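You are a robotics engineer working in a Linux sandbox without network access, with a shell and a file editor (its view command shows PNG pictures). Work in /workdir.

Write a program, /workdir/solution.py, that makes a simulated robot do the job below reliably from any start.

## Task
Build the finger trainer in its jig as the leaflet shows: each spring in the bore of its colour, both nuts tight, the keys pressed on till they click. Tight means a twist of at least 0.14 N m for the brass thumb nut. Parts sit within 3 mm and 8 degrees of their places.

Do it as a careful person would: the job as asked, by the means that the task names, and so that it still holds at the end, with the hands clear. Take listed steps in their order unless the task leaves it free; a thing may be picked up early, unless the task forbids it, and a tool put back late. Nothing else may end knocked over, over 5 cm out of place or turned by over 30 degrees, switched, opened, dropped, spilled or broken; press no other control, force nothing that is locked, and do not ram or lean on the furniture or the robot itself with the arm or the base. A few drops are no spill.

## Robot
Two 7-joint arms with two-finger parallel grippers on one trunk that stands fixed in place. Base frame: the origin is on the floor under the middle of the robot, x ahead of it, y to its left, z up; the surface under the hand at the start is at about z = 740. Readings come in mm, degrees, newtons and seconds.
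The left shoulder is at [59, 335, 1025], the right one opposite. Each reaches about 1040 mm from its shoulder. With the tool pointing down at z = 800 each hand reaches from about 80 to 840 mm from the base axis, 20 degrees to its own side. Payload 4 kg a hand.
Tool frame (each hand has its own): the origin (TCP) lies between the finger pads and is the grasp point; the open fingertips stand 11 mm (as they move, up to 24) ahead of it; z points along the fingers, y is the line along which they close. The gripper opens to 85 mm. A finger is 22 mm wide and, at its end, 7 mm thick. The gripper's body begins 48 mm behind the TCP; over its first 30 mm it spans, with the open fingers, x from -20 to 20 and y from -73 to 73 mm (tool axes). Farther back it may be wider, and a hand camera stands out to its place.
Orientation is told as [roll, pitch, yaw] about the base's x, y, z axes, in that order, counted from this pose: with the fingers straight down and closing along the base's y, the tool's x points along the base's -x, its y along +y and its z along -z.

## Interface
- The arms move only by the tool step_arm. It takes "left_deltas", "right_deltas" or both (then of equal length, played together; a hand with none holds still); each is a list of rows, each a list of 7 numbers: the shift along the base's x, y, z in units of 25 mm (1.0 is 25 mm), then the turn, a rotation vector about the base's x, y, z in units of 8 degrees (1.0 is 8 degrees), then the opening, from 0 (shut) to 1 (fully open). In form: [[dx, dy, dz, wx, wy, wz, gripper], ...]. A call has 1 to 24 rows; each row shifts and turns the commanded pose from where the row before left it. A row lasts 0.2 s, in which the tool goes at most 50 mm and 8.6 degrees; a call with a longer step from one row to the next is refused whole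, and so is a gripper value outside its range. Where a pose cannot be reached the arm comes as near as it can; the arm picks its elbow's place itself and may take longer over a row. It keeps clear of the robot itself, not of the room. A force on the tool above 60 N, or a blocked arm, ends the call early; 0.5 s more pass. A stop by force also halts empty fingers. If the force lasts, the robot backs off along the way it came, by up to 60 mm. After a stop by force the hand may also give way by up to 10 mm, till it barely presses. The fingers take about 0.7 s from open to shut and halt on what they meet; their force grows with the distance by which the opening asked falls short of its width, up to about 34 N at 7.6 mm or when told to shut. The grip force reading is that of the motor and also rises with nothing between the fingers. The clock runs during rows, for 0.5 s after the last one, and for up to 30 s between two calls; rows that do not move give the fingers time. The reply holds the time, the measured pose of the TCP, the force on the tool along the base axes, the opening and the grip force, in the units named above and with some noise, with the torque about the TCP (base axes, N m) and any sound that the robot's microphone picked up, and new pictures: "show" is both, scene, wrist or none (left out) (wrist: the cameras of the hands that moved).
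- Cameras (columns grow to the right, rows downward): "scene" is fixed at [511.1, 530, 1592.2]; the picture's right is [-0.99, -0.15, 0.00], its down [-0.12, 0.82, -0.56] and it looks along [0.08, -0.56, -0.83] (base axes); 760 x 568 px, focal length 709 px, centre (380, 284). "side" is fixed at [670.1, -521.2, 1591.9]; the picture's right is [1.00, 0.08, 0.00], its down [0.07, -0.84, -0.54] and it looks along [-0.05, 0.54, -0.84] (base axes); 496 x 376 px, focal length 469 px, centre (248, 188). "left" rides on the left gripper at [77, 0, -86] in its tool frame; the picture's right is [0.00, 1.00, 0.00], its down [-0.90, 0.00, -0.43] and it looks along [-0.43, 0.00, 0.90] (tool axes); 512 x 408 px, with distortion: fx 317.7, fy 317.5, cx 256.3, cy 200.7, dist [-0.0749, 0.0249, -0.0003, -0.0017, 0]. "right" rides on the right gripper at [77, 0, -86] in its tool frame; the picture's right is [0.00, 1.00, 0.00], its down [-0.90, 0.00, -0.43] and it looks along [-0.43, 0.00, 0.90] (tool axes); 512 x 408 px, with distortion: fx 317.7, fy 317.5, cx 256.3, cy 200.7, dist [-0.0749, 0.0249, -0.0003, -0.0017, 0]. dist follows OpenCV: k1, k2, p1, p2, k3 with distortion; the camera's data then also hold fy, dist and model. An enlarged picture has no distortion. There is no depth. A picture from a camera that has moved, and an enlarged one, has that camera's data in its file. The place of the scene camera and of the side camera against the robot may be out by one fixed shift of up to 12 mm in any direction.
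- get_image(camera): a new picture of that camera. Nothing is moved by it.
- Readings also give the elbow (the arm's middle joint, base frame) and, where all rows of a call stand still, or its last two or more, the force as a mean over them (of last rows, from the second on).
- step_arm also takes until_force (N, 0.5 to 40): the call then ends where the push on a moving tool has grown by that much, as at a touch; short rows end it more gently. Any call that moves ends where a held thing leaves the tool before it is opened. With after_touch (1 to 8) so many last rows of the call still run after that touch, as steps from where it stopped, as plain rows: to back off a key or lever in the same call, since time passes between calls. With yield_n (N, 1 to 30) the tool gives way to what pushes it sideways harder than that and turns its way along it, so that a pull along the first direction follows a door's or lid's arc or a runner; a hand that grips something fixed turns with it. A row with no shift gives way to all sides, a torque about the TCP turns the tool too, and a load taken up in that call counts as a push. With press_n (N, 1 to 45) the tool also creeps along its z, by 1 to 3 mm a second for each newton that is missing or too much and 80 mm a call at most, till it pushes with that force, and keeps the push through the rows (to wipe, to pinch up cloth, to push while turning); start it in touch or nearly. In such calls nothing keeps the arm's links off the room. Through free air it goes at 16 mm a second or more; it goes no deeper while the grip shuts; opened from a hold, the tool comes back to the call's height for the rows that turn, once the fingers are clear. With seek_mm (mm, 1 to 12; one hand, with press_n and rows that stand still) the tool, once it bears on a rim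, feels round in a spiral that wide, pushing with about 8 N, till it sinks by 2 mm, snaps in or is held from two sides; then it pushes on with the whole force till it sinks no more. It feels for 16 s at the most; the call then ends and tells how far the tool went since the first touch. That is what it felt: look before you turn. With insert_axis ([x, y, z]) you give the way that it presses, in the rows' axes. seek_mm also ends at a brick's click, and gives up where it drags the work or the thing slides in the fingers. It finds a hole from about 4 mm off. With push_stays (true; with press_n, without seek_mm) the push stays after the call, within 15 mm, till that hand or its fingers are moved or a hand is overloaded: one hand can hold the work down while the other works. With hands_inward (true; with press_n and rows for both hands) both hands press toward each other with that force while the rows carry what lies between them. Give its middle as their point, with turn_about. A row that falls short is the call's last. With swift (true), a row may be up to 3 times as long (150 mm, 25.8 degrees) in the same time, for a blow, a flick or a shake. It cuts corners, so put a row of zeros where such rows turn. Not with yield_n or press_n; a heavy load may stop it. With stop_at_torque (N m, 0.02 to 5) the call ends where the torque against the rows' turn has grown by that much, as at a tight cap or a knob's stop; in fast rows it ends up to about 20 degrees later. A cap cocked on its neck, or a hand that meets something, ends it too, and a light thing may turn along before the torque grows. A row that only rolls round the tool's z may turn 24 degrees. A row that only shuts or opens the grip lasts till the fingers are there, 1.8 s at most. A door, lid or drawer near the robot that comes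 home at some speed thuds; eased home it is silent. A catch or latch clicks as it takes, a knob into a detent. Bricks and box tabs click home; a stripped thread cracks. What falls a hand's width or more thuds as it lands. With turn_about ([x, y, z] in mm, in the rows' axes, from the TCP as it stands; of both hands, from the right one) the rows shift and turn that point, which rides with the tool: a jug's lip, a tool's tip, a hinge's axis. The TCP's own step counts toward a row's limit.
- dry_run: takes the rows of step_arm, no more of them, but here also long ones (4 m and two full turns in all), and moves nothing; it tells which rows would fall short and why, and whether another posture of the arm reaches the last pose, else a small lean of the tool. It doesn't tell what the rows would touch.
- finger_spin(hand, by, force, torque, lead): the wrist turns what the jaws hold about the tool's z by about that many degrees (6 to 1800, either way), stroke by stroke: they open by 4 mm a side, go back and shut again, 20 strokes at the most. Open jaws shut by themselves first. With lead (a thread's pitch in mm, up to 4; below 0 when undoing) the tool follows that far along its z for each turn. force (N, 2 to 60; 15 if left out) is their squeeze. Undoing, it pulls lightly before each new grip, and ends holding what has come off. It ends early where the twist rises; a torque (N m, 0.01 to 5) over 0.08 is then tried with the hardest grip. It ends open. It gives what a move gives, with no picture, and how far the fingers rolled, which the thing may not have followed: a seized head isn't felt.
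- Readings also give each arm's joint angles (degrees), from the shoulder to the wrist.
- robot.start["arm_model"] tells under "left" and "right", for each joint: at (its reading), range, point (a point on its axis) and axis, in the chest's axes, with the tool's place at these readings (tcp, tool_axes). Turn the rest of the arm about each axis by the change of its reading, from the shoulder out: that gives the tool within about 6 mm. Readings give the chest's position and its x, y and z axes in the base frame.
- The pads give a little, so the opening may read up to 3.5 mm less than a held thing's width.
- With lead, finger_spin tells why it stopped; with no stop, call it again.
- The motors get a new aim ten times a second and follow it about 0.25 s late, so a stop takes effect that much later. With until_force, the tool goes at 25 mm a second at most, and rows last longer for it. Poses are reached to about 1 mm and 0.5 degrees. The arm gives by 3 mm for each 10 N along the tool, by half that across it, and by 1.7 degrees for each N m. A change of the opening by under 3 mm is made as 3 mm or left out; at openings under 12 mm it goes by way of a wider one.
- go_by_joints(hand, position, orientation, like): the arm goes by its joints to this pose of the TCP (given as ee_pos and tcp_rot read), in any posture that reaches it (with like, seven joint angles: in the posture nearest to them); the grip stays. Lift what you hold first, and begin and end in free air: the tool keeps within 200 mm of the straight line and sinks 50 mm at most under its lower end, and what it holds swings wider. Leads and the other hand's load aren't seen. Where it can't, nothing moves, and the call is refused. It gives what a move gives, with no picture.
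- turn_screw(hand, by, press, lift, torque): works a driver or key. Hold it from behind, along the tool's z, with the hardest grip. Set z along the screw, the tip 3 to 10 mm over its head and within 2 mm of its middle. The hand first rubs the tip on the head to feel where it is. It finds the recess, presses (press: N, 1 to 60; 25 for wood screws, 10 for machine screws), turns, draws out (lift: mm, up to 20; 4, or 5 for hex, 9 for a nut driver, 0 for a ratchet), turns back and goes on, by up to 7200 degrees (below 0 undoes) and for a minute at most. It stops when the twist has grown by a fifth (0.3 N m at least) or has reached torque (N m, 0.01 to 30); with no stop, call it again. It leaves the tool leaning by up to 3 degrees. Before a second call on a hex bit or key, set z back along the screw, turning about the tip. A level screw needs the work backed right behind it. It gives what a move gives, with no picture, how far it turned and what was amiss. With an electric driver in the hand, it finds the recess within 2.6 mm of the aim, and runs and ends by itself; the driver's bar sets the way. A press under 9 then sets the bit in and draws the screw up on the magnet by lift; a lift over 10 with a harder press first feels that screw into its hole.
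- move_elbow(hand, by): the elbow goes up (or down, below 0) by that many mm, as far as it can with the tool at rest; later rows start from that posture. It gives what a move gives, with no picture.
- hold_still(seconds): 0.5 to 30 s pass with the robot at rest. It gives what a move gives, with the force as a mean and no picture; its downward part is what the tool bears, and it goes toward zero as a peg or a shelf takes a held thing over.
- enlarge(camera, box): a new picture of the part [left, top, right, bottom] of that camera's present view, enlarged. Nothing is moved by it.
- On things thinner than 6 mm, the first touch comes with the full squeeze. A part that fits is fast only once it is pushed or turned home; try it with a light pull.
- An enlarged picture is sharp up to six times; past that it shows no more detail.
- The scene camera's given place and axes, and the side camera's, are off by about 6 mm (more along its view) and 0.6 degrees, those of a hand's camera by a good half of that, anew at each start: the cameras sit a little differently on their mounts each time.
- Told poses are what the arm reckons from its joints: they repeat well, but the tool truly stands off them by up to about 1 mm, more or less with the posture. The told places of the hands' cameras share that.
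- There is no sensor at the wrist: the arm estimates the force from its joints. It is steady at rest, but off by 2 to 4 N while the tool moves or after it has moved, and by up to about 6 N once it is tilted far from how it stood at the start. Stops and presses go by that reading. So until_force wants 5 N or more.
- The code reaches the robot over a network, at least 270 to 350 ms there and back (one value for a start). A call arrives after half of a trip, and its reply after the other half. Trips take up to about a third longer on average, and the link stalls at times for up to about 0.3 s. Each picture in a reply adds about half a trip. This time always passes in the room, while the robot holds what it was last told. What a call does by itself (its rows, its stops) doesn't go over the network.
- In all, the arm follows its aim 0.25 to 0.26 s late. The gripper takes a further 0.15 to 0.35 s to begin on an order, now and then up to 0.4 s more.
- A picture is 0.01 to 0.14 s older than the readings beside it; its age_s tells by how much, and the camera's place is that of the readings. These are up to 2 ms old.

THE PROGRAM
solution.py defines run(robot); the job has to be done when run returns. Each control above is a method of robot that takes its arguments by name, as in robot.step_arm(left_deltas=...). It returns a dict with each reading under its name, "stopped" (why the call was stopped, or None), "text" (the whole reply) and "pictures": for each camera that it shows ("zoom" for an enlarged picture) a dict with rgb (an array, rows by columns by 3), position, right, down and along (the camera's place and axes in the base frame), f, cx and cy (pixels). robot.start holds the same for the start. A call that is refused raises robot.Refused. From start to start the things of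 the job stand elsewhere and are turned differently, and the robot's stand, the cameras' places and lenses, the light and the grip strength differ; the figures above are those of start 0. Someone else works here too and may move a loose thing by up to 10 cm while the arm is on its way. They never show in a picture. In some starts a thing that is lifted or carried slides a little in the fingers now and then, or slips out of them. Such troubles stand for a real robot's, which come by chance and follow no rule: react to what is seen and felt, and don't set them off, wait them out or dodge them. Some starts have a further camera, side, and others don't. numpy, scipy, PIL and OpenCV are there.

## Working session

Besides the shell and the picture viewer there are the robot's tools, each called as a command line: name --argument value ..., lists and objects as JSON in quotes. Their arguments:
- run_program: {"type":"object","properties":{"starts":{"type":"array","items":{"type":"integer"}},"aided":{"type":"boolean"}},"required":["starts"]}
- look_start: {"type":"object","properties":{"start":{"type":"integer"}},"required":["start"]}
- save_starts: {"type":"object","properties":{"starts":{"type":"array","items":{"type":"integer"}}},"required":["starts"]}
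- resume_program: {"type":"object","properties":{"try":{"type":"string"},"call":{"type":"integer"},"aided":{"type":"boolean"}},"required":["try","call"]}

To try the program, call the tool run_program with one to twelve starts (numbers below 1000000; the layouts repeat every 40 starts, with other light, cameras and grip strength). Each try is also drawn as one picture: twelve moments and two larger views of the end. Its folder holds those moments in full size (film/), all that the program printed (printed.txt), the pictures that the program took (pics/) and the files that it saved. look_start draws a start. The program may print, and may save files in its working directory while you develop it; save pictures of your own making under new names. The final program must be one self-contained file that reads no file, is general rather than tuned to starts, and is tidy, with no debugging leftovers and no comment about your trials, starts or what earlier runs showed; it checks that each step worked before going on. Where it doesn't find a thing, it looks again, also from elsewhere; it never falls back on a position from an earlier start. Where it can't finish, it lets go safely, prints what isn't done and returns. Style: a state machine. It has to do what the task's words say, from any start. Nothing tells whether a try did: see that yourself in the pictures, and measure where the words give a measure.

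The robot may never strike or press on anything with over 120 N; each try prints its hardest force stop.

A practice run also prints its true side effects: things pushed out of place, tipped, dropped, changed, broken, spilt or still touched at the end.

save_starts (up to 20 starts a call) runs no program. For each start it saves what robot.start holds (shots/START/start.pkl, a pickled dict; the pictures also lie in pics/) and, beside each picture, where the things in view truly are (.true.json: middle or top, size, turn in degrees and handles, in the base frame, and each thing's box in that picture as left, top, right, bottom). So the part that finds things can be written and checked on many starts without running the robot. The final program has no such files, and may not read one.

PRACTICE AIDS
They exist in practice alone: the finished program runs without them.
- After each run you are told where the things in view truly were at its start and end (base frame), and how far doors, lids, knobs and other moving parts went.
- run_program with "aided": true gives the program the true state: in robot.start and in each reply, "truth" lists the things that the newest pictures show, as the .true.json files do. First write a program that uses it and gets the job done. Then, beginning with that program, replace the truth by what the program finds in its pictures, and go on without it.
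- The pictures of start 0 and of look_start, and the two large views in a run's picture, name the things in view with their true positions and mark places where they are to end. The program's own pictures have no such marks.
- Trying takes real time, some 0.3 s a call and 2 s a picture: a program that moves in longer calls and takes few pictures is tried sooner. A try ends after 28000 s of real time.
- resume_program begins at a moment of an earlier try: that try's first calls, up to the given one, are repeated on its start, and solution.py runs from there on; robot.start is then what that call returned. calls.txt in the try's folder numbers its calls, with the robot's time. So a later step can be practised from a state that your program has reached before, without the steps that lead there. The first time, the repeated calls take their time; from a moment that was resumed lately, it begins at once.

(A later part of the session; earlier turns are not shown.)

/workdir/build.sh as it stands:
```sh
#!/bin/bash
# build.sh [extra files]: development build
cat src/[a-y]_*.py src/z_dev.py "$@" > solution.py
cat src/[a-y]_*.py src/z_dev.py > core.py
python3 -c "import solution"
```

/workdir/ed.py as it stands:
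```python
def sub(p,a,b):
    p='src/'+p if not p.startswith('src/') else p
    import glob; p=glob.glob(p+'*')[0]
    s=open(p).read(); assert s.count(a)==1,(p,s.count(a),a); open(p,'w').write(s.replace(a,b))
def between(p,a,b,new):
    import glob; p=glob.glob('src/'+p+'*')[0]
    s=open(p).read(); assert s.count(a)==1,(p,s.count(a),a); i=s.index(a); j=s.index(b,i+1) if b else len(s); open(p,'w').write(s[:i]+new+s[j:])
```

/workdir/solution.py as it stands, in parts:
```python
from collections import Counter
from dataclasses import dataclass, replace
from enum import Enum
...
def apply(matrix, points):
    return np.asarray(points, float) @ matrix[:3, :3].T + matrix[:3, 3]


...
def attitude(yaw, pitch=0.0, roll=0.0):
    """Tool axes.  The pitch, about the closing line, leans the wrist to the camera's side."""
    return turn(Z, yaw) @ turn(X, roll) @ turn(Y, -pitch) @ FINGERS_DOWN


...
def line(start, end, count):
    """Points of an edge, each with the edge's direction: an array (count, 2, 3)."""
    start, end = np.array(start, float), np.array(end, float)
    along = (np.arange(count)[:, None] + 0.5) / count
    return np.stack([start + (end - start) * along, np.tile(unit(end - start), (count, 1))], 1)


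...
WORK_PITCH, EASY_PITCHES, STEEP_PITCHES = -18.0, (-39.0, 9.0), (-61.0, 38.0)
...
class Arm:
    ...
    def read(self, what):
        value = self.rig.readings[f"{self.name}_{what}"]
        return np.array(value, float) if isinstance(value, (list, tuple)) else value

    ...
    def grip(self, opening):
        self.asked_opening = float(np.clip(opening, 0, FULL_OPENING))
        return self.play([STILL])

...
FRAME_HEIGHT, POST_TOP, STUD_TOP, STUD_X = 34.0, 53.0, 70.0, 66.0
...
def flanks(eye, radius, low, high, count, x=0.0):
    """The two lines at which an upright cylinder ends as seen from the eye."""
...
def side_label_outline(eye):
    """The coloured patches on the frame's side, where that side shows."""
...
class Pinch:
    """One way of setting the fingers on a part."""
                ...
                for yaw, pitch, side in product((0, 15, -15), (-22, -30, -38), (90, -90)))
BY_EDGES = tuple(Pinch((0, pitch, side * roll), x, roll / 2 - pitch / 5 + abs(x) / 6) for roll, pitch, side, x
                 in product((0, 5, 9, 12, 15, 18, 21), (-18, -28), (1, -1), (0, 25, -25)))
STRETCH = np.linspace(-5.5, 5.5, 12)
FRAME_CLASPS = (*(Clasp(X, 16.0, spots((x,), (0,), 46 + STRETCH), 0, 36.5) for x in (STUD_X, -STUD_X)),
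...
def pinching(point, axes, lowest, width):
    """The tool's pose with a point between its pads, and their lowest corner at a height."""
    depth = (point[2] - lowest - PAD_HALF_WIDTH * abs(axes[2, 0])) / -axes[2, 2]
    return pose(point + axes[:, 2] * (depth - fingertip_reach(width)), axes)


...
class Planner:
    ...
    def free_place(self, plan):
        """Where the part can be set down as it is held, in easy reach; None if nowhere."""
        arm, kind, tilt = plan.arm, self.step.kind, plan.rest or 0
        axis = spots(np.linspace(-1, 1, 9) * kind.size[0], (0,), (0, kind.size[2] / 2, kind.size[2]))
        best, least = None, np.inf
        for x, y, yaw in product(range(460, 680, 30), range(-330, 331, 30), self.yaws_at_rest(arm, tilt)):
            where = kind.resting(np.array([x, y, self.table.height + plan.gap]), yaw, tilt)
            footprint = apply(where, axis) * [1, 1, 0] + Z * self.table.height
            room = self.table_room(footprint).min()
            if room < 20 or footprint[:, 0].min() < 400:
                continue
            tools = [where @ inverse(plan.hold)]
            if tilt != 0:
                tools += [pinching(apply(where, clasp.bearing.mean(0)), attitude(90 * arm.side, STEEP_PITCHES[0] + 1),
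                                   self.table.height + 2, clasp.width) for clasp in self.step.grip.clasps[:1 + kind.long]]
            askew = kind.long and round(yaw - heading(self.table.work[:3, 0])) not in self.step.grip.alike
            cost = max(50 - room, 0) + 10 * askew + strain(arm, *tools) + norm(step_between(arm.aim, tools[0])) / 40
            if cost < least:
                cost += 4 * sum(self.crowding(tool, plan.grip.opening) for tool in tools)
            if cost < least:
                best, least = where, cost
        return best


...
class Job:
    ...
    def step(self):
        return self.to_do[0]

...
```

```bash
cd /workdir && python3 - <<'EOF'
from ed import *
sub('e','''BY_EDGES = tuple(Pinch((0, pitch, side * roll), x, roll / 2 - pitch / 5 + abs(x) / 6) for roll, pitch, side, x
                 in product((0, 5, 9, 12, 15, 18, 21), (-18, -28), (1, -1), (0, 25, -25)))
''','''ROLL_COSTS = {0: 0, 5: 2.5, 9: 4.5, 12: 6, 15: 7.5, 18: 12, 21: 28}     # rolled far, the upper pad barely bears
BY_EDGES = tuple(Pinch((0, pitch, side * roll), x, ROLL_COSTS[roll] - pitch / 5 + abs(x) / 6)
                 for roll, pitch, side, x in product(ROLL_COSTS, (-18, -28), (1, -1), (0, 25, -25)))
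''')
sub('a','''from collections import Counter
''','''"""Builds the finger trainer in its jig, in the leaflet's order.

The steps are: the frame, four springs by their colours, four plungers, the guide
plate, two nuts spun on and tightened, and four keys pressed on till they click.

Parts are found with the hands' cameras, first by colour and then by fitting their
outlines.  For each one, the state machine in Job goes through

    FIND -> PICK -> AIM -> INSERT (-> PRESS) -> RELEASE -> CHECK (-> MEASURE)

and a nut is made tight by TIGHTEN -> MEASURE.  A part that has gone is looked for
again (LOST, SEARCH); one that has fallen is looked at from three sides (SURVEY) and
stood up or brought within reach (SET_DOWN, SLIDE) before it is taken anew.
"""

from collections import Counter
''')
EOF
awk 'length>120 {print FILENAME": "FNR": "$0}' src/[a-y]_*.py
cat src/[a-y]_*.py > solution.py
python3 - <<'EOF'
import ast,re,collections
s=open('/workdir/solution.py').read(); t=ast.parse(s)
words=collections.Counter(re.findall(r'[A-Za-z_]\w*',s))
names=set()
for n in ast.walk(t):
    if isinstance(n,(ast.FunctionDef,ast.ClassDef)): names.add(n.name)
    elif isinstance(n,ast.Name) and isinstance(n.ctx,ast.Store): names.add(n.id)
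    elif isinstance(n,ast.Attribute) and isinstance(n.ctx,ast.Store): names.add(n.attr)
    elif isinstance(n,ast.alias): names.add((n.asname or n.name))
    elif isinstance(n,ast.arg): names.add(n.arg)
print('once:',[n for n in names if words[n]<2])
# unused args / locals
for f in ast.walk(t):
    if isinstance(f,ast.FunctionDef):
        loads={n.id for n in ast.walk(f) if isinstance(n,ast.Name) and isinstance(n.ctx,ast.Load)}
        st={n.id for n in ast.walk(f) if isinstance(n,ast.Name) and isinstance(n.ctx,ast.Store)}|{a.arg for a in f.args.args}
        u=st-loads-{'self','_'}
        if u: print(f.name,u)
attrs_load={n.attr for n in ast.walk(t) if isinstance(n,ast.Attribute) and isinstance(n.ctx,ast.Load)}
print('attrs stored never read',{n.attr for n in ast.walk(t) if isinstance(n,ast.Attribute) and isinstance(n.ctx,ast.Store)}-attrs_load)
for c in ast.walk(t):
    if isinstance(c,ast.ClassDef):
        print(c.name,[n.target.id for n in c.body if isinstance(n,ast.AnnAssign) and n.target.id not in attrs_load])
EOF
grep -n "#" solution.py | grep -v "# ---" | cut -c1-170; grep -n "print\|open(\|truth\|pickle" solution.py
```

```text
src/d_shapes.py: 200:         edges += flanks(eye, 8.0, FRAME_HEIGHT + 6, POST_TOP - 2, 4, x) + flanks(eye, 2.45, POST_TOP + 5, STUD_TOP, 4, x)
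src/d_shapes.py: 204:         edges += [*side_label_outline(eye), line((-76, near, 0), (64, near, 0), 20), line((-78, near, 1), (-78, near, 33), 6)]
src/f_planning.py: 235:                                    self.table.height + 2, clasp.width) for clasp in self.step.grip.clasps[:1 + kind.long]]
once: []
jig_outline {'eye'}
bore_outline {'eye'}
plate_edge_outline {'eye'}
nut_top_outline {'eye'}
attrs stored never read set()
View []
Arm []
Rig []
Body []
Kind []
Pinch []
Clasp []
Grip []
Seat []
Step []
Lead []
Table []
Plan []
Planner []
State []
Job []
29:# Geometry.  Lengths are in mm, angles in degrees, poses are 4 x 4 matrices.
153:# Pictures, and the fitting of outlines to them
175:# Colours are told against the table's mat, which cancels light and colour cast.
176:# The arguments are logarithms: red over green, blue over green, and brightness.
411:# An arm with its gripper and its camera
417:WIDEST_WRIST = 570.0        # keeps the forearm over the table, and off what stands beside it
457:        self.offset = np.zeros(3)       # from the told TCP to the one that goes with the pictures
465:    # Readings
480:    # Reach
513:    # Motion
622:    # Camera
689:# The parts' shapes.  Each has its origin in the middle of its foot and z up;
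690:# the x of the long ones points to the round end.  The jig's origin is on the
691:# floor of its pocket.  An outline gives the edges that show from a place.
836:    near = 0.4 if norm(eye[:2]) > 9.5 else 13.0     # from straight above, the top hides the foot
845:    skin: dict          # for each colour, points with the way they face (zero: every way)
846:    rests: dict         # the tilts at which it may rest on the table, each with its middle's height
847:    hinge: np.ndarray   # the one of its axes that stays level as it tips over
848:    coiled: bool = False    # its ends are alike, and its broken edges tell less than how it fills its colour
915:# The kinds of part, and the leaflet's steps
923:    size: tuple                 # half length, half width, height
924:    areas: tuple                # least and most mm² of its colour
926:    marks: dict                 # points on it that show a colour
927:    raised: float = 0.0         # how far its tray or its rest holds it over the table
955:    angles: tuple       # the tool's attitude against the part
956:    x: float            # where along the part
963:    across: np.ndarray      # the part's axis along which they close
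964:    width: float            # as the jaws read it
965:    bearing: np.ndarray     # twelve points midway between where the pads may bear
967:    floor: float = -np.inf  # under this height the part is wider, so the pads stay over it
973:    waist: float        # the height that comes between the pads
974:    lowest: float       # the height of the pads' lowest corner
975:    width: float        # as the jaws read it
976:    squeeze: float      # the opening asked for
977:    opening: float      # on the way to it
978:    alike: tuple        # turns about its upright that leave it the same
981:    play: tuple = (1, 0.5, 1, 0.5, 3, 0)    # how far it may shift and turn in the fingers, in its own axes
987:    entry: float            # where it first meets what it goes on
988:    height: float           # where it comes to rest when it is put on
989:    base: Callable          # the outline of what it goes on
990:    base_height: float      # of that outline's origin
992:    standoffs: tuple        # from where both may show: away from the camera, toward the robot
993:    fitted: Callable        # its own outline once it is on
1025:ROLL_COSTS = {0: 0, 5: 2.5, 9: 4.5, 12: 6, 15: 7.5, 18: 12, 21: 28}     # rolled far, the upper pad barely bears
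1072:# Finding things
1278:        self.built = []         # the parts that are on, each as its kind and its pose
1279:        self.upset = set()      # the kinds of which a part may have fallen
1343:        most = 1.8 if kind in self.upset else 1.0       # a fallen part may touch one of its colour
1385:# Choosing a grip
1403:    part: np.ndarray            # where the part is
1404:    waist: np.ndarray           # its point between the pads
1405:    hold: np.ndarray            # the part in the tool's axes
1406:    flip: float | None = None   # its turn against the frame; None if it has to be set down and taken anew
1407:    rest: float | None = None   # for a fallen part, the tilt at which it is to be set down
1408:    gap: float = 0.0            # how far over the table it is then let go, if the fingers reach lower than it
1409:    slide: np.ndarray | None = None     # its move over the table, if it is to be slid and not gripped
1499:    # A part that stands upright
1525:    # A part that has fallen
1627:# The state machine
1632:LOOKOUT_ROUNDS = ((690, 330), (570, 300), (740, 260))     # x of the camera, and its height over the table
1634:NEAR_SIDE = ((520, 150), (520, 0))      # the stretch of table on which fallen parts are stood up
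1637:PUSH_PITCH = -3.0               # just enough for the reach; more would cock the key
1690:    # What the states share
1870:    # The states
1609:            footprint = apply(where, axis) * [1, 1, 0] + Z * self.table.height
1610:            room = self.table_room(footprint).min()
1611:            if room < 20 or footprint[:, 0].min() < 400:
2154:        print(f"Stopped: {self.trouble}. Not done:", "; ".join(step.text for step in self.to_do))
2162:            print("The finger trainer is built.")
```

```bash
cd /workdir && python3 - <<'EOF'
from ed import *
sub('d','''        edges += flanks(eye, 8.0, FRAME_HEIGHT + 6, POST_TOP - 2, 4, x) + flanks(eye, 2.45, POST_TOP + 5, STUD_TOP, 4, x)
''','''        edges += flanks(eye, 8.0, FRAME_HEIGHT + 6, POST_TOP - 2, 4, x)
        edges += flanks(eye, 2.45, POST_TOP + 5, STUD_TOP, 4, x)
''')
sub('d','''        edges += [*side_label_outline(eye), line((-76, near, 0), (64, near, 0), 20), line((-78, near, 1), (-78, near, 33), 6)]
''','''        edges += [*side_label_outline(eye), line((-76, near, 0), (64, near, 0), 20),
                  line((-78, near, 1), (-78, near, 33), 6)]
''')
sub('f','''                tools += [pinching(apply(where, clasp.bearing.mean(0)), attitude(90 * arm.side, STEEP_PITCHES[0] + 1),
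                                   self.table.height + 2, clasp.width) for clasp in self.step.grip.clasps[:1 + kind.long]]
''','''                steep = attitude(90 * arm.side, STEEP_PITCHES[0] + 1)
                tools += [pinching(apply(where, clasp.bearing.mean(0)), steep, self.table.height + 2, clasp.width)
                          for clasp in self.step.grip.clasps[:1 + kind.long]]
''')
EOF
./build.sh && python3 t5.py | cut -c1-200 | tail -42; cat src/[a-y]_*.py > solution.py; awk 'length>120' solution.py | wc -l; python3 -c "import solution"; md5sum solution.py; wc -l solution.py
```

```text
0  plate[797.0, -35.0] r[-79. -18.  15.]  x0 c0 s703;
1  plate[861.0, -123.0] r[-95. -18.  18.]  x0 c0 s708;
2  plate[849.0, -107.0] r[122. -18. -18.]  x0 c0 s705;
3  plate[773.0, -55.0] r[-99. -28.   0.]  x0 c0 s701;
4  plate[811.0, -159.0] r[121. -28.  -5.]  x0 c0 s715;
5  plate[826.0, -163.0] r[-73. -18.  18.]  x0 c0 s707;
6  plate[797.0, -126.0] r[-107.  -28.    0.]  x0 c0 s694;
7  plate[792.0, -164.0] r[-106.  -18.    0.]  x0 c0 s711;
8  plate[803.0, -109.0] r[-107.  -28.    0.]  x0 c0 s703;
9  plate[819.0, -23.0] r[-105.  -28.    9.]  x0 c0 s697;
10  plate[835.0, -63.0] r[-100.  -18.   15.]  x0 c0 s704;
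11  plate[798.0, -125.0] r[-92. -18.   9.]  x0 c0 s696;
12  plate[832.0, -148.0] r[109. -18. -18.]  x0 c0 s696;
13  plate[812.0, -116.0] r[-86. -18.  12.]  x0 c0 s705;
14  plate[812.0, -139.0] r[119. -28.  -9.]  x0 c0 s709;
15  plate[800.0, -84.0] r[-88. -18.  12.]  x0 c0 s696;
16  plate[792.0, -187.0] r[-79. -18.   9.]  x0 c0 s705;
17  plate[791.0, -119.0] r[-94. -18.   5.]  x0 c0 s708;
18  plate[793.0, -65.0] r[-111.  -28.    0.]  x0 c0 s689;
19  plate[828.0, -158.0] r[-96. -18.  12.]  x0 c0 s700;
20  plate[809.0, -29.0] l[109. -28.  -5.]  x0 c0 s714;
21  plate[810.0, -159.0] r[-91. -18.   9.]  x0 c0 s705;
22  plate[816.0, -48.0] r[-114.  -28.    0.]  x0 c0 s711;
23  plate[795.0, -116.0] r[-87. -18.   9.]  x0 c0 s702;
24  plate[813.0, -132.0] r[-103.  -28.    5.]  x0 c0 s697;
25  plate[803.0, -155.0] r[-82. -18.  12.]  x0 c0 s697;
26  plate[808.0, -159.0] r[-104.  -18.    5.]  x0 c0 s702;
27  plate[802.0, -171.0] r[-76. -18.  12.]  x0 c0 s707;
28  plate[837.0, -99.0] r[-111.  -28.    5.]  x0 c0 s706;
29  plate[816.0, -85.0] r[-93. -18.  12.]  x0 c0 s705;
30  plate[778.0, -144.0] r[-94. -28.   0.]  x0 c1 s708;
31  plate[800.0, -66.0] r[-110.  -28.    0.]  x0 c0 s700;
32  plate[807.0, -121.0] r[-67. -18.  15.]  x0 c0 s719;
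33  plate[831.0, -39.0] r[-93. -18.  15.]  x0 c0 s714;
34  plate[800.0, -173.0] r[-95. -18.   5.]  x0 c0 s709;
35  plate[821.0, -50.0] l[110. -28.  -9.]  x0 c0 s713;
36  plate[800.0, -55.0] r[-106.  -28.    0.]  x0 c0 s711;
37  plate[811.0, -90.0] r[-97. -18.   9.]  x0 c0 s709;
38  plate[807.0, -97.0] r[-91. -18.   9.]  x0 c0 s711;
39  plate[803.0, -132.0] r[-104.  -28.    0.]  x0 c0 s708;
[('frame', 'l', -30, 2), ('frame', 'l', -22, 38), ('key', 'r', -30, 2), ('key', 'r', -18, 158), ('lunger', 'l', -18, 160), ('nut', 'r', -24, 40), ('nut', 'r', -18, 40), ('plate', 'l', -28, 2), ('plate
0
149d285d277993cdb23a415268085c38  solution.py
2170 solution.py
```

run_program --starts '[332,374,420,472,513,555,601,643,686,729,777,828]' --aided false

```text
start 332: the program ran to its end; ended at 498 s after 332 calls; force stops 0; side effects: none; picture: runs/045_start332/film.png
truly, at the start (base frame, mm): black trainer frame middle [837.0, 155.0, 775.0], turned -90.0 degrees; silver guide plate middle [832.0, -148.0, 755.0], turned -71.0 degrees; yellow spring middle [615.0, 168.0, 776.0], turned -90.0 degrees; white plunger middle [561.0, 268.0, 765.0], turned -90.0 degrees; red spring middle [615.0, 268.0, 776.0], turned -90.0 degrees; white plunger middle [561.0, 218.0, 765.0], turned -90.0 degrees; green spring middle [615.0, 118.0, 776.0], turned -90.0 degrees; white plunger middle [561.0, 168.0, 765.0], turned -90.0 degrees; blue spring middle [615.0, 218.0, 776.0], turned -90.0 degrees; white plunger middle [561.0, 118.0, 765.0], turned -90.0 degrees; teal finger key middle [579.0, -85.0, 747.0], turned -122.0 degrees; teal finger key middle [695.0, -146.0, 747.0], turned -104.0 degrees; teal finger key middle [610.0, -140.0, 747.0], turned -58.0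 degrees; teal finger key middle [763.0, -233.0, 747.0], turned -95.0 degrees; brass thumb nut middle [605.0, -285.0, 752.0], turned -86.0 degrees; brass thumb nut middle [686.0, -304.0, 752.0], turned -105.0 degrees
truly, at the end (base frame, mm): black trainer frame middle [515.0, 446.0, 752.0], turned -84.0 degrees; silver guide plate middle [832.0, -148.0, 755.0], turned -71.0 degrees; yellow spring middle [615.0, 168.0, 776.0], turned -90.0 degrees; white plunger middle [561.0, 268.0, 765.0], turned -90.0 degrees; red spring middle [615.0, 268.0, 776.0], turned -90.0 degrees; white plunger middle [561.0, 218.0, 765.0], turned -90.0 degrees; green spring middle [581.0, 1.0, 760.0], turned 73.0 degrees; white plunger middle [561.0, 168.0, 765.0], turned -90.0 degrees; blue spring middle [501.0, 409.0, 749.0], turned -70.0 degrees; white plunger middle [561.0, 118.0, 765.0], turned -90.0 degrees; teal finger key middle [579.0, -85.0, 747.0], turned -122.0 degrees; teal finger key middle [695.0, -146.0, 747.0], turned -104.0 degrees; teal finger key middle [610.0, -140.0, 747.0], turned -58.0 degrees; teal finger key middle [763.0, -233.0, 747.0], turned -95.0 degrees; brass thumb nut middle [605.0, -285.0, 752.0], turned -86.0 degrees; brass thumb nut middle [686.0, -304.0, 752.0], turned -105.0 degrees
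Stopped: too many tries to aim. Not done: put in the green spring; put in the red spring; put in the yellow spring; put a plunger on the blue spring; put a plunger on the green spring; put a plunger on the red spring; put a plunger on the yellow spring; put on the guide plate; put on the nut at the square end; put on the nut at the round end; tighten the nut at the square end; tighten the nut at the round end; press on the key over the yellow spring; press on the key over the red spring; press on the key over the green spring; press on the key over the blue spring

start 374: the program ran to its end; ended at 1142 s after 504 calls; force stops 0; side effects: none; picture: runs/045_start374/film.png
truly, at the start (base frame, mm): black trainer frame middle [834.0, 82.0, 775.0], turned -97.0 degrees; silver guide plate middle [812.0, -139.0, 755.0], turned -61.0 degrees; yellow spring middle [626.0, 268.0, 776.0], turned -60.0 degrees; white plunger middle [530.0, 328.0, 765.0], turned -60.0 degrees; red spring middle [577.0, 355.0, 776.0], turned -60.0 degrees; white plunger middle [554.0, 285.0, 765.0], turned -60.0 degrees; green spring middle [650.0, 225.0, 776.0], turned -60.0 degrees; white plunger middle [579.0, 241.0, 765.0], turned -60.0 degrees; blue spring middle [601.0, 312.0, 776.0], turned -60.0 degrees; white plunger middle [603.0, 198.0, 765.0], turned -60.0 degrees; teal finger key middle [549.0, -182.0, 747.0], turned -119.0 degrees; teal finger key middle [671.0, -229.0, 747.0], turned -116.0 degrees; teal finger key middle [717.0, -185.0, 747.0], turned -97.0 degrees; teal finger key middle [633.0, -169.0, 747.0], turned -81.0 degrees; brass thumb nut middle [573.0, -275.0, 752.0], turned -121.0 degrees; brass thumb nut middle [786.0, -252.0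, 752.0], turned -97.0 degrees
truly, at the end (base frame, mm): black trainer frame middle [700.0, -1.0, 785.0], turned -90.0 degrees; silver guide plate middle [700.0, 0.0, 806.0], turned 89.0 degrees; yellow spring middle [701.0, 33.0, 778.0], turned -61.0 degrees; white plunger middle [701.0, 33.0, 807.0], turned -60.0 degrees; red spring middle [700.0, 11.0, 778.0], turned -61.0 degrees; white plunger middle [700.0, 11.0, 807.0], turned -61.0 degrees; green spring middle [700.0, -11.0, 778.0], turned -62.0 degrees; white plunger middle [700.0, -11.0, 807.0], turned -62.0 degrees; blue spring middle [700.0, -33.0, 778.0], turned -62.0 degrees; white plunger middle [700.0, -33.0, 807.0], turned -62.0 degrees; teal finger key middle [700.0, -33.0, 827.0], turned -120.0 degrees; teal finger key middle [700.0, -11.0, 827.0], turned -116.0 degrees; teal finger key middle [700.0, 11.0, 827.0], turned -97.0 degrees; teal finger key middle [701.0, 33.0, 827.0], turned -81.0 degrees; brass thumb nut middle [700.0, -67.0, 821.0], turned -129.0 degrees; brass thumb nut middle [701.0, 65.0, 821.0], turned -95.0 degrees
The finger trainer is built.

start 420: the program ran to its end; ended at 1033 s after 427 calls; force stops 0; side effects: none; picture: runs/045_start420/film.png
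truly, at the start (base frame, mm): black trainer frame middle [763.0, 144.0, 775.0], turned -98.0 degrees; silver guide plate middle [809.0, -29.0, 755.0], turned -71.0 degrees; yellow spring middle [636.0, 257.0, 776.0], turned -66.0 degrees; white plunger middle [546.0, 326.0, 765.0], turned -66.0 degrees; red spring middle [595.0, 348.0, 776.0], turned -66.0 degrees; white plunger middle [566.0, 281.0, 765.0], turned -66.0 degrees; green spring middle [656.0, 211.0, 776.0], turned -66.0 degrees; white plunger middle [587.0, 235.0, 765.0], turned -66.0 degrees; blue spring middle [616.0, 303.0, 776.0], turned -66.0 degrees; white plunger middle [607.0, 189.0, 765.0], turned -66.0 degrees; teal finger key middle [604.0, -202.0, 747.0], turned -65.0 degrees; teal finger key middle [592.0, -133.0, 747.0], turned -113.0 degrees; teal finger key middle [711.0, -136.0, 747.0], turned -91.0 degrees; teal finger key middle [787.0, -184.0, 747.0], turned -117.0 degrees; brass thumb nut middle [639.0, -287.0, 752.0], turned -106.0 degrees; brass thumb nut middle [599.0, -256.0, 752.0], turned -119.0 degrees
truly, at the end (base frame, mm): black trainer frame middle [700.0, 0.0, 785.0], turned -90.0 degrees; silver guide plate middle [700.0, -1.0, 806.0], turned -90.0 degrees; yellow spring middle [700.0, 33.0, 778.0], turned -67.0 degrees; white plunger middle [700.0, 33.0, 807.0], turned -66.0 degrees; red spring middle [700.0, 11.0, 778.0], turned -68.0 degrees; white plunger middle [700.0, 10.0, 807.0], turned -67.0 degrees; green spring middle [700.0, -11.0, 778.0], turned -66.0 degrees; white plunger middle [700.0, -11.0, 807.0], turned -68.0 degrees; blue spring middle [700.0, -33.0, 778.0], turned -73.0 degrees; white plunger middle [700.0, -33.0, 807.0], turned -67.0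 degrees; teal finger key middle [700.0, -33.0, 827.0], turned -65.0 degrees; teal finger key middle [700.0, 10.0, 827.0], turned -113.0 degrees; teal finger key middle [700.0, 33.0, 827.0], turned -91.0 degrees; teal finger key middle [700.0, -11.0, 827.0], turned -103.0 degrees; brass thumb nut middle [700.0, -66.0, 821.0], turned -130.0 degrees; brass thumb nut middle [700.0, 66.0, 821.0], turned -178.0 degrees
The finger trainer is built.

start 472: the program ran to its end; ended at 961 s after 404 calls; force stops 0; side effects: none; picture: runs/045_start472/film.png
truly, at the start (base frame, mm): black trainer frame middle [808.0, 152.0, 775.0], turned -86.0 degrees; silver guide plate middle [807.0, -121.0, 755.0], turned -67.0 degrees; yellow spring middle [731.0, 201.0, 776.0], turned -88.0 degrees; white plunger middle [674.0, 299.0, 765.0], turned -88.0 degrees; red spring middle [728.0, 301.0, 776.0], turned -88.0 degrees; white plunger middle [676.0, 249.0, 765.0], turned -88.0 degrees; green spring middle [733.0, 151.0, 776.0], turned -88.0 degrees; white plunger middle [677.0, 199.0, 765.0], turned -88.0 degrees; blue spring middle [730.0, 251.0, 776.0], turned -88.0 degrees; white plunger middle [679.0, 149.0, 765.0], turned -88.0 degrees; teal finger key middle [553.0, -171.0, 747.0], turned -57.0 degrees; teal finger key middle [680.0, -285.0, 747.0], turned -114.0 degrees; teal finger key middle [638.0, -121.0, 747.0], turned -112.0 degrees; teal finger key middle [820.0, -258.0, 747.0], turned -102.0 degrees; brass thumb nut middle [769.0, -254.0, 752.0], turned -99.0 degrees; brass thumb nut middle [703.0, -327.0, 752.0], turned -124.0 degrees
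truly, at the end (base frame, mm): black trainer frame middle [700.0, 0.0, 785.0], turned -90.0 degrees; silver guide plate middle [700.0, 0.0, 806.0], turned -90.0 degrees; yellow spring middle [700.0, 33.0, 778.0], turned -89.0 degrees; white plunger middle [699.0, 33.0, 807.0], turned -90.0 degrees; red spring middle [700.0, 11.0, 778.0], turned -88.0 degrees; white plunger middle [699.0, 11.0, 807.0], turned -70.0 degrees; green spring middle [700.0, -11.0, 778.0], turned -89.0 degrees; white plunger middle [700.0, -11.0, 807.0], turned -60.0 degrees; blue spring middle [700.0, -33.0, 778.0], turned -79.0 degrees; white plunger middle [700.0, -33.0, 807.0], turned -90.0 degrees; teal finger key middle [699.0, 11.0, 827.0], turned -57.0 degrees; teal finger key middle [700.0, -33.0, 827.0], turned -114.0 degrees; teal finger key middle [699.0, 33.0, 827.0], turned -82.0 degrees; teal finger key middle [700.0, -11.0, 827.0], turned -57.0 degrees; brass thumb nut middle [700.0, 66.0, 821.0], turned -87.0 degrees; brass thumb nut middle [700.0, -66.0, 821.0], turned -140.0 degrees
The finger trainer is built.

start 513: the program ran to its end; ended at 963 s after 408 calls; force stops 0; side effects: none; picture: runs/045_start513/film.png
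truly, at the start (base frame, mm): black trainer frame middle [743.0, 196.0, 775.0], turned -88.0 degrees; silver guide plate middle [831.0, -39.0, 755.0], turned -93.0 degrees; yellow spring middle [586.0, 170.0, 776.0], turned -114.0 degrees; white plunger middle [578.0, 284.0, 765.0], turned -114.0 degrees; red spring middle [627.0, 262.0, 776.0], turned -114.0 degrees; white plunger middle [557.0, 238.0, 765.0], turned -114.0 degrees; green spring middle [566.0, 125.0, 776.0], turned -114.0 degrees; white plunger middle [537.0, 192.0, 765.0], turned -114.0 degrees; blue spring middle [607.0, 216.0, 776.0], turned -114.0 degrees; white plunger middle [517.0, 147.0, 765.0], turned -114.0 degrees; teal finger key middle [565.0, -117.0, 747.0], turned -74.0 degrees; teal finger key middle [619.0, -136.0, 747.0], turned -62.0 degrees; teal finger key middle [737.0, -206.0, 747.0], turned -69.0 degrees; teal finger key middle [839.0, -215.0, 747.0], turned -112.0 degrees; brass thumb nut middle [729.0, -355.0, 752.0], turned -68.0 degrees; brass thumb nut middle [699.0, -293.0, 752.0], turned -63.0 degrees
truly, at the end (base frame, mm): black trainer frame middle [700.0, 0.0, 785.0], turned -90.0 degrees; silver guide plate middle [700.0, 0.0, 806.0], turned -90.0 degrees; yellow spring middle [701.0, 33.0, 778.0], turned -115.0 degrees; white plunger middle [701.0, 33.0, 807.0], turned -114.0 degrees; red spring middle [700.0, 11.0, 778.0], turned -115.0 degrees; white plunger middle [700.0, 11.0, 807.0], turned -116.0 degrees; green spring middle [700.0, -11.0, 778.0], turned -116.0 degrees; white plunger middle [700.0, -11.0, 807.0], turned -117.0 degrees; blue spring middle [700.0, -33.0, 778.0], turned -115.0 degrees; white plunger middle [701.0, -33.0, 807.0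], turned -115.0 degrees; teal finger key middle [700.0, 11.0, 827.0], turned -74.0 degrees; teal finger key middle [701.0, 33.0, 827.0], turned -61.0 degrees; teal finger key middle [700.0, -11.0, 827.0], turned -69.0 degrees; teal finger key middle [701.0, -33.0, 827.0], turned -67.0 degrees; brass thumb nut middle [700.0, -66.0, 821.0], turned -81.0 degrees; brass thumb nut middle [701.0, 66.0, 821.0], turned -85.0 degrees
The finger trainer is built.

start 555: the program ran to its end; ended at 972 s after 407 calls; force stops 0; side effects: none; picture: runs/045_start555/film.png
truly, at the start (base frame, mm): black trainer frame middle [789.0, 137.0, 775.0], turned -116.0 degrees; silver guide plate middle [821.0, -50.0, 755.0], turned -70.0 degrees; yellow spring middle [597.0, 155.0, 776.0], turned -105.0 degrees; white plunger middle [571.0, 266.0, 765.0], turned -105.0 degrees; red spring middle [623.0, 251.0, 776.0], turned -105.0 degrees; white plunger middle [558.0, 218.0, 765.0], turned -105.0 degrees; green spring middle [584.0, 107.0, 776.0], turned -105.0 degrees; white plunger middle [545.0, 169.0, 765.0], turned -105.0 degrees; blue spring middle [610.0, 203.0, 776.0], turned -105.0 degrees; white plunger middle [532.0, 121.0, 765.0], turned -105.0 degrees; teal finger key middle [628.0, -72.0, 747.0], turned -102.0 degrees; teal finger key middle [774.0, -160.0, 747.0], turned -57.0 degrees; teal finger key middle [704.0, -146.0, 747.0], turned -83.0 degrees; teal finger key middle [808.0, -236.0, 747.0], turned -71.0 degrees; brass thumb nut middle [683.0, -287.0, 752.0], turned -71.0 degrees; brass thumb nut middle [766.0, -336.0, 752.0], turned -91.0 degrees
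truly, at the end (base frame, mm): black trainer frame middle [700.0, 0.0, 785.0], turned -89.0 degrees; silver guide plate middle [700.0, 0.0, 806.0], turned -89.0 degrees; yellow spring middle [700.0, 33.0, 778.0], turned -105.0 degrees; white plunger middle [699.0, 34.0, 807.0], turned -105.0 degrees; red spring middle [700.0, 11.0, 778.0], turned -105.0 degrees; white plunger middle [700.0, 12.0, 807.0], turned -105.0 degrees; green spring middle [700.0, -11.0, 778.0], turned -103.0 degrees; white plunger middle [701.0, -11.0, 807.0], turned -103.0 degrees; blue spring middle [701.0, -33.0, 778.0], turned -104.0 degrees; white plunger middle [701.0, -33.0, 807.0], turned -104.0 degrees; teal finger key middle [699.0, 34.0, 827.0], turned -102.0 degrees; teal finger key middle [701.0, -11.0, 827.0], turned -43.0 degrees; teal finger key middle [700.0, 12.0, 827.0], turned -83.0 degrees; teal finger key middle [701.0, -33.0, 827.0], turned -40.0 degrees; brass thumb nut middle [700.0, 66.0, 821.0], turned -87.0 degrees; brass thumb nut middle [701.0, -66.0, 821.0], turned -83.0 degrees
The finger trainer is built.

start 601: the program ran to its end; ended at 971 s after 416 calls; force stops 0; side effects: none; picture: runs/045_start601/film.png
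truly, at the start (base frame, mm): black trainer frame middle [816.0, 66.0, 775.0], turned -94.0 degrees; silver guide plate middle [861.0, -123.0, 755.0], turned -95.0 degrees; yellow spring middle [703.0, 231.0, 776.0], turned -51.0 degrees; white plunger middle [599.0, 276.0, 765.0], turned -51.0 degrees; red spring middle [641.0, 310.0, 776.0], turned -51.0 degrees; white plunger middle [630.0, 237.0, 765.0], turned -51.0 degrees; green spring middle [735.0, 192.0, 776.0], turned -51.0 degrees; white plunger middle [661.0, 198.0, 765.0], turned -51.0 degrees; blue spring middle [672.0, 270.0, 776.0], turned -51.0 degrees; white plunger middle [692.0, 159.0, 765.0], turned -51.0 degrees; teal finger key middle [670.0, -182.0, 747.0], turned -75.0 degrees; teal finger key middle [581.0, -123.0, 747.0], turned -69.0 degrees; teal finger key middle [646.0, -57.0, 747.0], turned -101.0 degrees; teal finger key middle [797.0, -212.0, 747.0], turned -75.0 degrees; brass thumb nut middle [535.0, -237.0, 752.0], turned -67.0 degrees; brass thumb nut middle [771.0, -340.0, 752.0], turned -112.0 degrees
truly, at the end (base frame, mm): black trainer frame middle [700.0, -1.0, 785.0], turned -90.0 degrees; silver guide plate middle [700.0, 0.0, 806.0], turned -90.0 degrees; yellow spring middle [700.0, 33.0, 778.0], turned -50.0 degrees; white plunger middle [700.0, 33.0, 807.0], turned -51.0 degrees; red spring middle [700.0, 10.0, 778.0], turned -49.0 degrees; white plunger middle [700.0, 11.0, 807.0], turned -51.0 degrees; green spring middle [700.0, -12.0, 778.0], turned -50.0 degrees; white plunger middle [700.0, -11.0, 807.0], turned -53.0 degrees; blue spring middle [700.0, -34.0, 778.0], turned -50.0 degrees; white plunger middle [701.0, -34.0, 807.0], turned -50.0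 degrees; teal finger key middle [700.0, -11.0, 827.0], turned -76.0 degrees; teal finger key middle [700.0, 11.0, 827.0], turned -69.0 degrees; teal finger key middle [700.0, 33.0, 827.0], turned -11.0 degrees; teal finger key middle [701.0, -34.0, 827.0], turned -45.0 degrees; brass thumb nut middle [700.0, 65.0, 821.0], turned -85.0 degrees; brass thumb nut middle [700.0, -67.0, 821.0], turned -116.0 degrees
The finger trainer is built.

start 643: the program ran to its end; ended at 1129 s after 497 calls; force stops 0; side effects: none; picture: runs/045_start643/film.png
truly, at the start (base frame, mm): black trainer frame middle [857.0, 64.0, 775.0], turned -96.0 degrees; silver guide plate middle [773.0, -55.0, 755.0], turned -99.0 degrees; yellow spring middle [671.0, 288.0, 776.0], turned -60.0 degrees; white plunger middle [574.0, 348.0, 765.0], turned -60.0 degrees; red spring middle [621.0, 375.0, 776.0], turned -60.0 degrees; white plunger middle [599.0, 305.0, 765.0], turned -60.0 degrees; green spring middle [696.0, 245.0, 776.0], turned -60.0 degrees; white plunger middle [624.0, 262.0, 765.0], turned -60.0 degrees; blue spring middle [646.0, 332.0, 776.0], turned -60.0 degrees; white plunger middle [649.0, 218.0, 765.0], turned -60.0 degrees; teal finger key middle [601.0, -145.0, 747.0], turned -103.0 degrees; teal finger key middle [595.0, -274.0, 747.0], turned -120.0 degrees; teal finger key middle [646.0, -173.0, 747.0], turned -80.0 degrees; teal finger key middle [696.0, -182.0, 747.0], turned -63.0 degrees; brass thumb nut middle [767.0, -227.0, 752.0], turned -53.0 degrees; brass thumb nut middle [591.0, -317.0, 752.0], turned -100.0 degrees
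truly, at the end (base frame, mm): black trainer frame middle [700.0, 0.0, 785.0], turned -91.0 degrees; silver guide plate middle [700.0, 0.0, 806.0], turned -91.0 degrees; yellow spring middle [700.0, 33.0, 778.0], turned -61.0 degrees; white plunger middle [700.0, 33.0, 807.0], turned -82.0 degrees; red spring middle [700.0, 11.0, 778.0], turned -77.0 degrees; white plunger middle [700.0, 11.0, 807.0], turned -61.0 degrees; green spring middle [700.0, -11.0, 778.0], turned -61.0 degrees; white plunger middle [700.0, -11.0, 807.0], turned -61.0 degrees; blue spring middle [700.0, -34.0, 778.0], turned -67.0 degrees; white plunger middle [700.0, -33.0, 807.0], turned -75.0 degrees; teal finger key middle [700.0, 33.0, 827.0], turned -133.0 degrees; teal finger key middle [699.0, -33.0, 827.0], turned -120.0 degrees; teal finger key middle [700.0, 11.0, 827.0], turned -51.0 degrees; teal finger key middle [700.0, -11.0, 827.0], turned -63.0 degrees; brass thumb nut middle [701.0, 66.0, 821.0], turned -53.0 degrees; brass thumb nut middle [699.0, -66.0, 821.0], turned 95.0 degrees
The finger trainer is built.

start 686: the program ran to its end; ended at 507 s after 348 calls; force stops 0; side effects: none; picture: runs/045_start686/film.png
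truly, at the start (base frame, mm): black trainer frame middle [824.0, 70.0, 775.0], turned -102.0 degrees; silver guide plate middle [797.0, -126.0, 755.0], turned -107.0 degrees; yellow spring middle [678.0, 210.0, 776.0], turned -124.0 degrees; white plunger middle [688.0, 323.0, 765.0], turned -124.0 degrees; red spring middle [733.0, 294.0, 776.0], turned -124.0 degrees; white plunger middle [660.0, 282.0, 765.0], turned -124.0 degrees; green spring middle [650.0, 169.0, 776.0], turned -124.0 degrees; white plunger middle [633.0, 240.0, 765.0], turned -124.0 degrees; blue spring middle [705.0, 252.0, 776.0], turned -124.0 degrees; white plunger middle [605.0, 199.0, 765.0], turned -124.0 degrees; teal finger key middle [687.0, -158.0, 747.0], turned -106.0 degrees; teal finger key middle [547.0, -192.0, 747.0], turned -62.0 degrees; teal finger key middle [610.0, -75.0, 747.0], turned -51.0 degrees; teal finger key middle [694.0, -283.0, 747.0], turned -60.0 degrees; brass thumb nut middle [770.0, -286.0, 752.0], turned -130.0 degrees; brass thumb nut middle [615.0, -243.0, 752.0], turned -103.0 degrees
truly, at the end (base frame, mm): black trainer frame middle [701.0, -1.0, 785.0], turned -90.0 degrees; silver guide plate middle [701.0, -1.0, 806.0], turned -90.0 degrees; yellow spring middle [701.0, 33.0, 778.0], turned -123.0 degrees; white plunger middle [701.0, 33.0, 807.0], turned -123.0 degrees; red spring middle [701.0, 11.0, 778.0], turned -123.0 degrees; white plunger middle [701.0, 11.0, 807.0], turned -124.0 degrees; green spring middle [701.0, -12.0, 778.0], turned -125.0 degrees; white plunger middle [701.0, -12.0, 807.0], turned -124.0 degrees; blue spring middle [701.0, -34.0, 778.0], turned -124.0 degrees; teal finger key middle [687.0, -158.0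, 747.0], turned -106.0 degrees; teal finger key middle [547.0, -192.0, 747.0], turned -62.0 degrees; teal finger key middle [610.0, -75.0, 747.0], turned -51.0 degrees; teal finger key middle [694.0, -283.0, 747.0], turned -60.0 degrees; brass thumb nut middle [814.0, -252.0, 749.0], turned -172.0 degrees; brass thumb nut middle [701.0, 65.0, 826.0], turned -112.0 degrees; spring rack middle [669.0, 246.0, 754.0], turned -124.0 degrees
Stopped: no nut is to be seen that can be taken. Not done: put on the nut at the round end; tighten the nut at the square end; tighten the nut at the round end; press on the key over the yellow spring; press on the key over the red spring; press on the key over the green spring; press on the key over the blue spring

start 729: the program ran to its end; ended at 948 s after 408 calls; force stops 0; side effects: none; picture: runs/045_start729/film.png
truly, at the start (base frame, mm): black trainer frame middle [783.0, 171.0, 775.0], turned -105.0 degrees; silver guide plate middle [819.0, -23.0, 755.0], turned -105.0 degrees; yellow spring middle [596.0, 140.0, 776.0], turned -127.0 degrees; white plunger middle [614.0, 252.0, 765.0], turned -127.0 degrees; red spring middle [657.0, 220.0, 776.0], turned -127.0 degrees; white plunger middle [584.0, 212.0, 765.0], turned -127.0 degrees; green spring middle [566.0, 100.0, 776.0], turned -127.0 degrees; white plunger middle [553.0, 172.0, 765.0], turned -127.0 degrees; blue spring middle [627.0, 180.0, 776.0], turned -127.0 degrees; white plunger middle [523.0, 132.0, 765.0], turned -127.0 degrees; teal finger key middle [561.0, -168.0, 747.0], turned -54.0 degrees; teal finger key middle [649.0, -201.0, 747.0], turned -118.0 degrees; teal finger key middle [757.0, -181.0, 747.0],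 turned -113.0 degrees; teal finger key middle [615.0, -115.0, 747.0], turned -58.0 degrees; brass thumb nut middle [641.0, -313.0, 752.0], turned -55.0 degrees; brass thumb nut middle [687.0, -340.0, 752.0], turned -75.0 degrees
truly, at the end (base frame, mm): black trainer frame middle [700.0, 0.0, 785.0], turned -90.0 degrees; silver guide plate middle [700.0, 0.0, 806.0], turned -90.0 degrees; yellow spring middle [700.0, 33.0, 778.0], turned -128.0 degrees; white plunger middle [700.0, 33.0, 807.0], turned -127.0 degrees; red spring middle [700.0, 11.0, 778.0], turned -126.0 degrees; white plunger middle [700.0, 11.0, 807.0], turned -127.0 degrees; green spring middle [700.0, -11.0, 778.0], turned -127.0 degrees; white plunger middle [700.0, -11.0, 807.0], turned -128.0 degrees; blue spring middle [700.0, -33.0, 778.0], turned -128.0 degrees; white plunger middle [700.0, -33.0, 807.0], turned -127.0 degrees; teal finger key middle [700.0, -33.0, 827.0], turned -54.0 degrees; teal finger key middle [700.0, -11.0, 827.0], turned -118.0 degrees; teal finger key middle [700.0, 11.0, 827.0], turned -113.0 degrees; teal finger key middle [700.0, 33.0, 827.0], turned -58.0 degrees; brass thumb nut middle [700.0, 66.0, 821.0], turned -59.0 degrees; brass thumb nut middle [700.0, -66.0, 821.0], turned -84.0 degrees
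The finger trainer is built.

start 777: the program ran to its end; ended at 956 s after 399 calls; force stops 0; side effects: none; picture: runs/045_start777/film.png
truly, at the start (base frame, mm): black trainer frame middle [790.0, 65.0, 775.0], turned -78.0 degrees; silver guide plate middle [791.0, -120.0, 755.0], turned -94.0 degrees; yellow spring middle [632.0, 217.0, 776.0], turned -98.0 degrees; white plunger middle [593.0, 324.0, 765.0], turned -98.0 degrees; red spring middle [646.0, 316.0, 776.0], turned -98.0 degrees; white plunger middle [586.0, 274.0, 765.0], turned -98.0 degrees; green spring middle [625.0, 168.0, 776.0], turned -98.0 degrees; white plunger middle [579.0, 225.0, 765.0], turned -98.0 degrees; blue spring middle [639.0, 267.0, 776.0], turned -98.0 degrees; white plunger middle [572.0, 175.0, 765.0], turned -98.0 degrees; teal finger key middle [684.0, -159.0, 747.0], turned -96.0 degrees; teal finger key middle [581.0, -224.0, 747.0], turned -103.0 degrees; teal finger key middle [622.0, -124.0, 747.0], turned -102.0 degrees; teal finger key middle [688.0, -216.0, 747.0], turned -112.0 degrees; brass thumb nut middle [540.0, -287.0, 752.0], turned -60.0 degrees; brass thumb nut middle [699.0, -349.0, 752.0], turned -125.0 degrees
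truly, at the end (base frame, mm): black trainer frame middle [700.0, 0.0, 785.0], turned -90.0 degrees; silver guide plate middle [700.0, 0.0, 806.0], turned -90.0 degrees; yellow spring middle [700.0, 32.0, 778.0], turned -98.0 degrees; white plunger middle [700.0, 33.0, 807.0], turned -100.0 degrees; red spring middle [700.0, 10.0, 778.0], turned -100.0 degrees; white plunger middle [700.0, 11.0, 807.0], turned -102.0 degrees; green spring middle [700.0, -11.0, 778.0], turned -99.0 degrees; white plunger middle [701.0, -11.0, 807.0], turned -100.0 degrees; blue spring middle [701.0, -33.0, 778.0], turned -99.0 degrees; white plunger middle [701.0, -33.0, 807.0], turned -100.0 degrees; teal finger key middle [700.0, 11.0, 827.0], turned -96.0 degrees; teal finger key middle [701.0, -33.0, 827.0], turned -103.0 degrees; teal finger key middle [700.0, 33.0, 827.0], turned -102.0 degrees; teal finger key middle [701.0, -11.0, 827.0], turned -112.0 degrees; brass thumb nut middle [700.0, 66.0, 821.0], turned -88.0 degrees; brass thumb nut middle [701.0, -66.0, 821.0], turned -142.0 degrees
The finger trainer is built.

start 828: the program ran to its end; ended at 1013 s after 417 calls; force stops 0; side effects: none; picture: runs/045_start828/film.png
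truly, at the start (base frame, mm): black trainer frame middle [843.0, 103.0, 775.0], turned -61.0 degrees; silver guide plate middle [837.0, -99.0, 755.0], turned -111.0 degrees; yellow spring middle [648.0, 256.0, 776.0], turned -87.0 degrees; white plunger middle [588.0, 353.0, 765.0], turned -87.0 degrees; red spring middle [642.0, 356.0, 776.0], turned -87.0 degrees; white plunger middle [591.0, 303.0, 765.0], turned -87.0 degrees; green spring middle [651.0, 206.0, 776.0], turned -87.0 degrees; white plunger middle [594.0, 253.0, 765.0], turned -87.0 degrees; blue spring middle [645.0, 306.0, 776.0], turned -87.0 degrees; white plunger middle [597.0, 203.0, 765.0], turned -87.0 degrees; teal finger key middle [765.0, -121.0, 747.0], turned -66.0 degrees; teal finger key middle [671.0, -242.0, 747.0], turned -70.0 degrees; teal finger key middle [765.0, -226.0, 747.0], turned -80.0 degrees; teal finger key middle [678.0, -200.0, 747.0], turned -83.0 degrees; brass thumb nut middle [611.0, -323.0, 752.0], turned -59.0 degrees; brass thumb nut middle [711.0, -354.0, 752.0], turned -80.0 degrees
truly, at the end (base frame, mm): black trainer frame middle [700.0, 0.0, 785.0], turned -90.0 degrees; silver guide plate middle [700.0, 0.0, 806.0], turned -90.0 degrees; yellow spring middle [701.0, 33.0, 778.0], turned -79.0 degrees; white plunger middle [701.0, 33.0, 807.0], turned -88.0 degrees; red spring middle [701.0, 11.0, 778.0], turned -86.0 degrees; white plunger middle [701.0, 11.0, 807.0], turned -87.0 degrees; green spring middle [700.0, -11.0, 778.0], turned -87.0 degrees; white plunger middle [701.0, -11.0, 807.0], turned -87.0 degrees; blue spring middle [701.0, -33.0, 778.0], turned -79.0 degrees; white plunger middle [701.0, -33.0, 807.0], turned -87.0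 degrees; teal finger key middle [701.0, 33.0, 827.0], turned -51.0 degrees; teal finger key middle [701.0, -33.0, 827.0], turned -70.0 degrees; teal finger key middle [701.0, -11.0, 827.0], turned -80.0 degrees; teal finger key middle [701.0, 11.0, 827.0], turned -82.0 degrees; brass thumb nut middle [701.0, 66.0, 821.0], turned -84.0 degrees; brass thumb nut middle [700.0, -66.0, 821.0], turned -79.0 degrees
The finger trainer is built.
```

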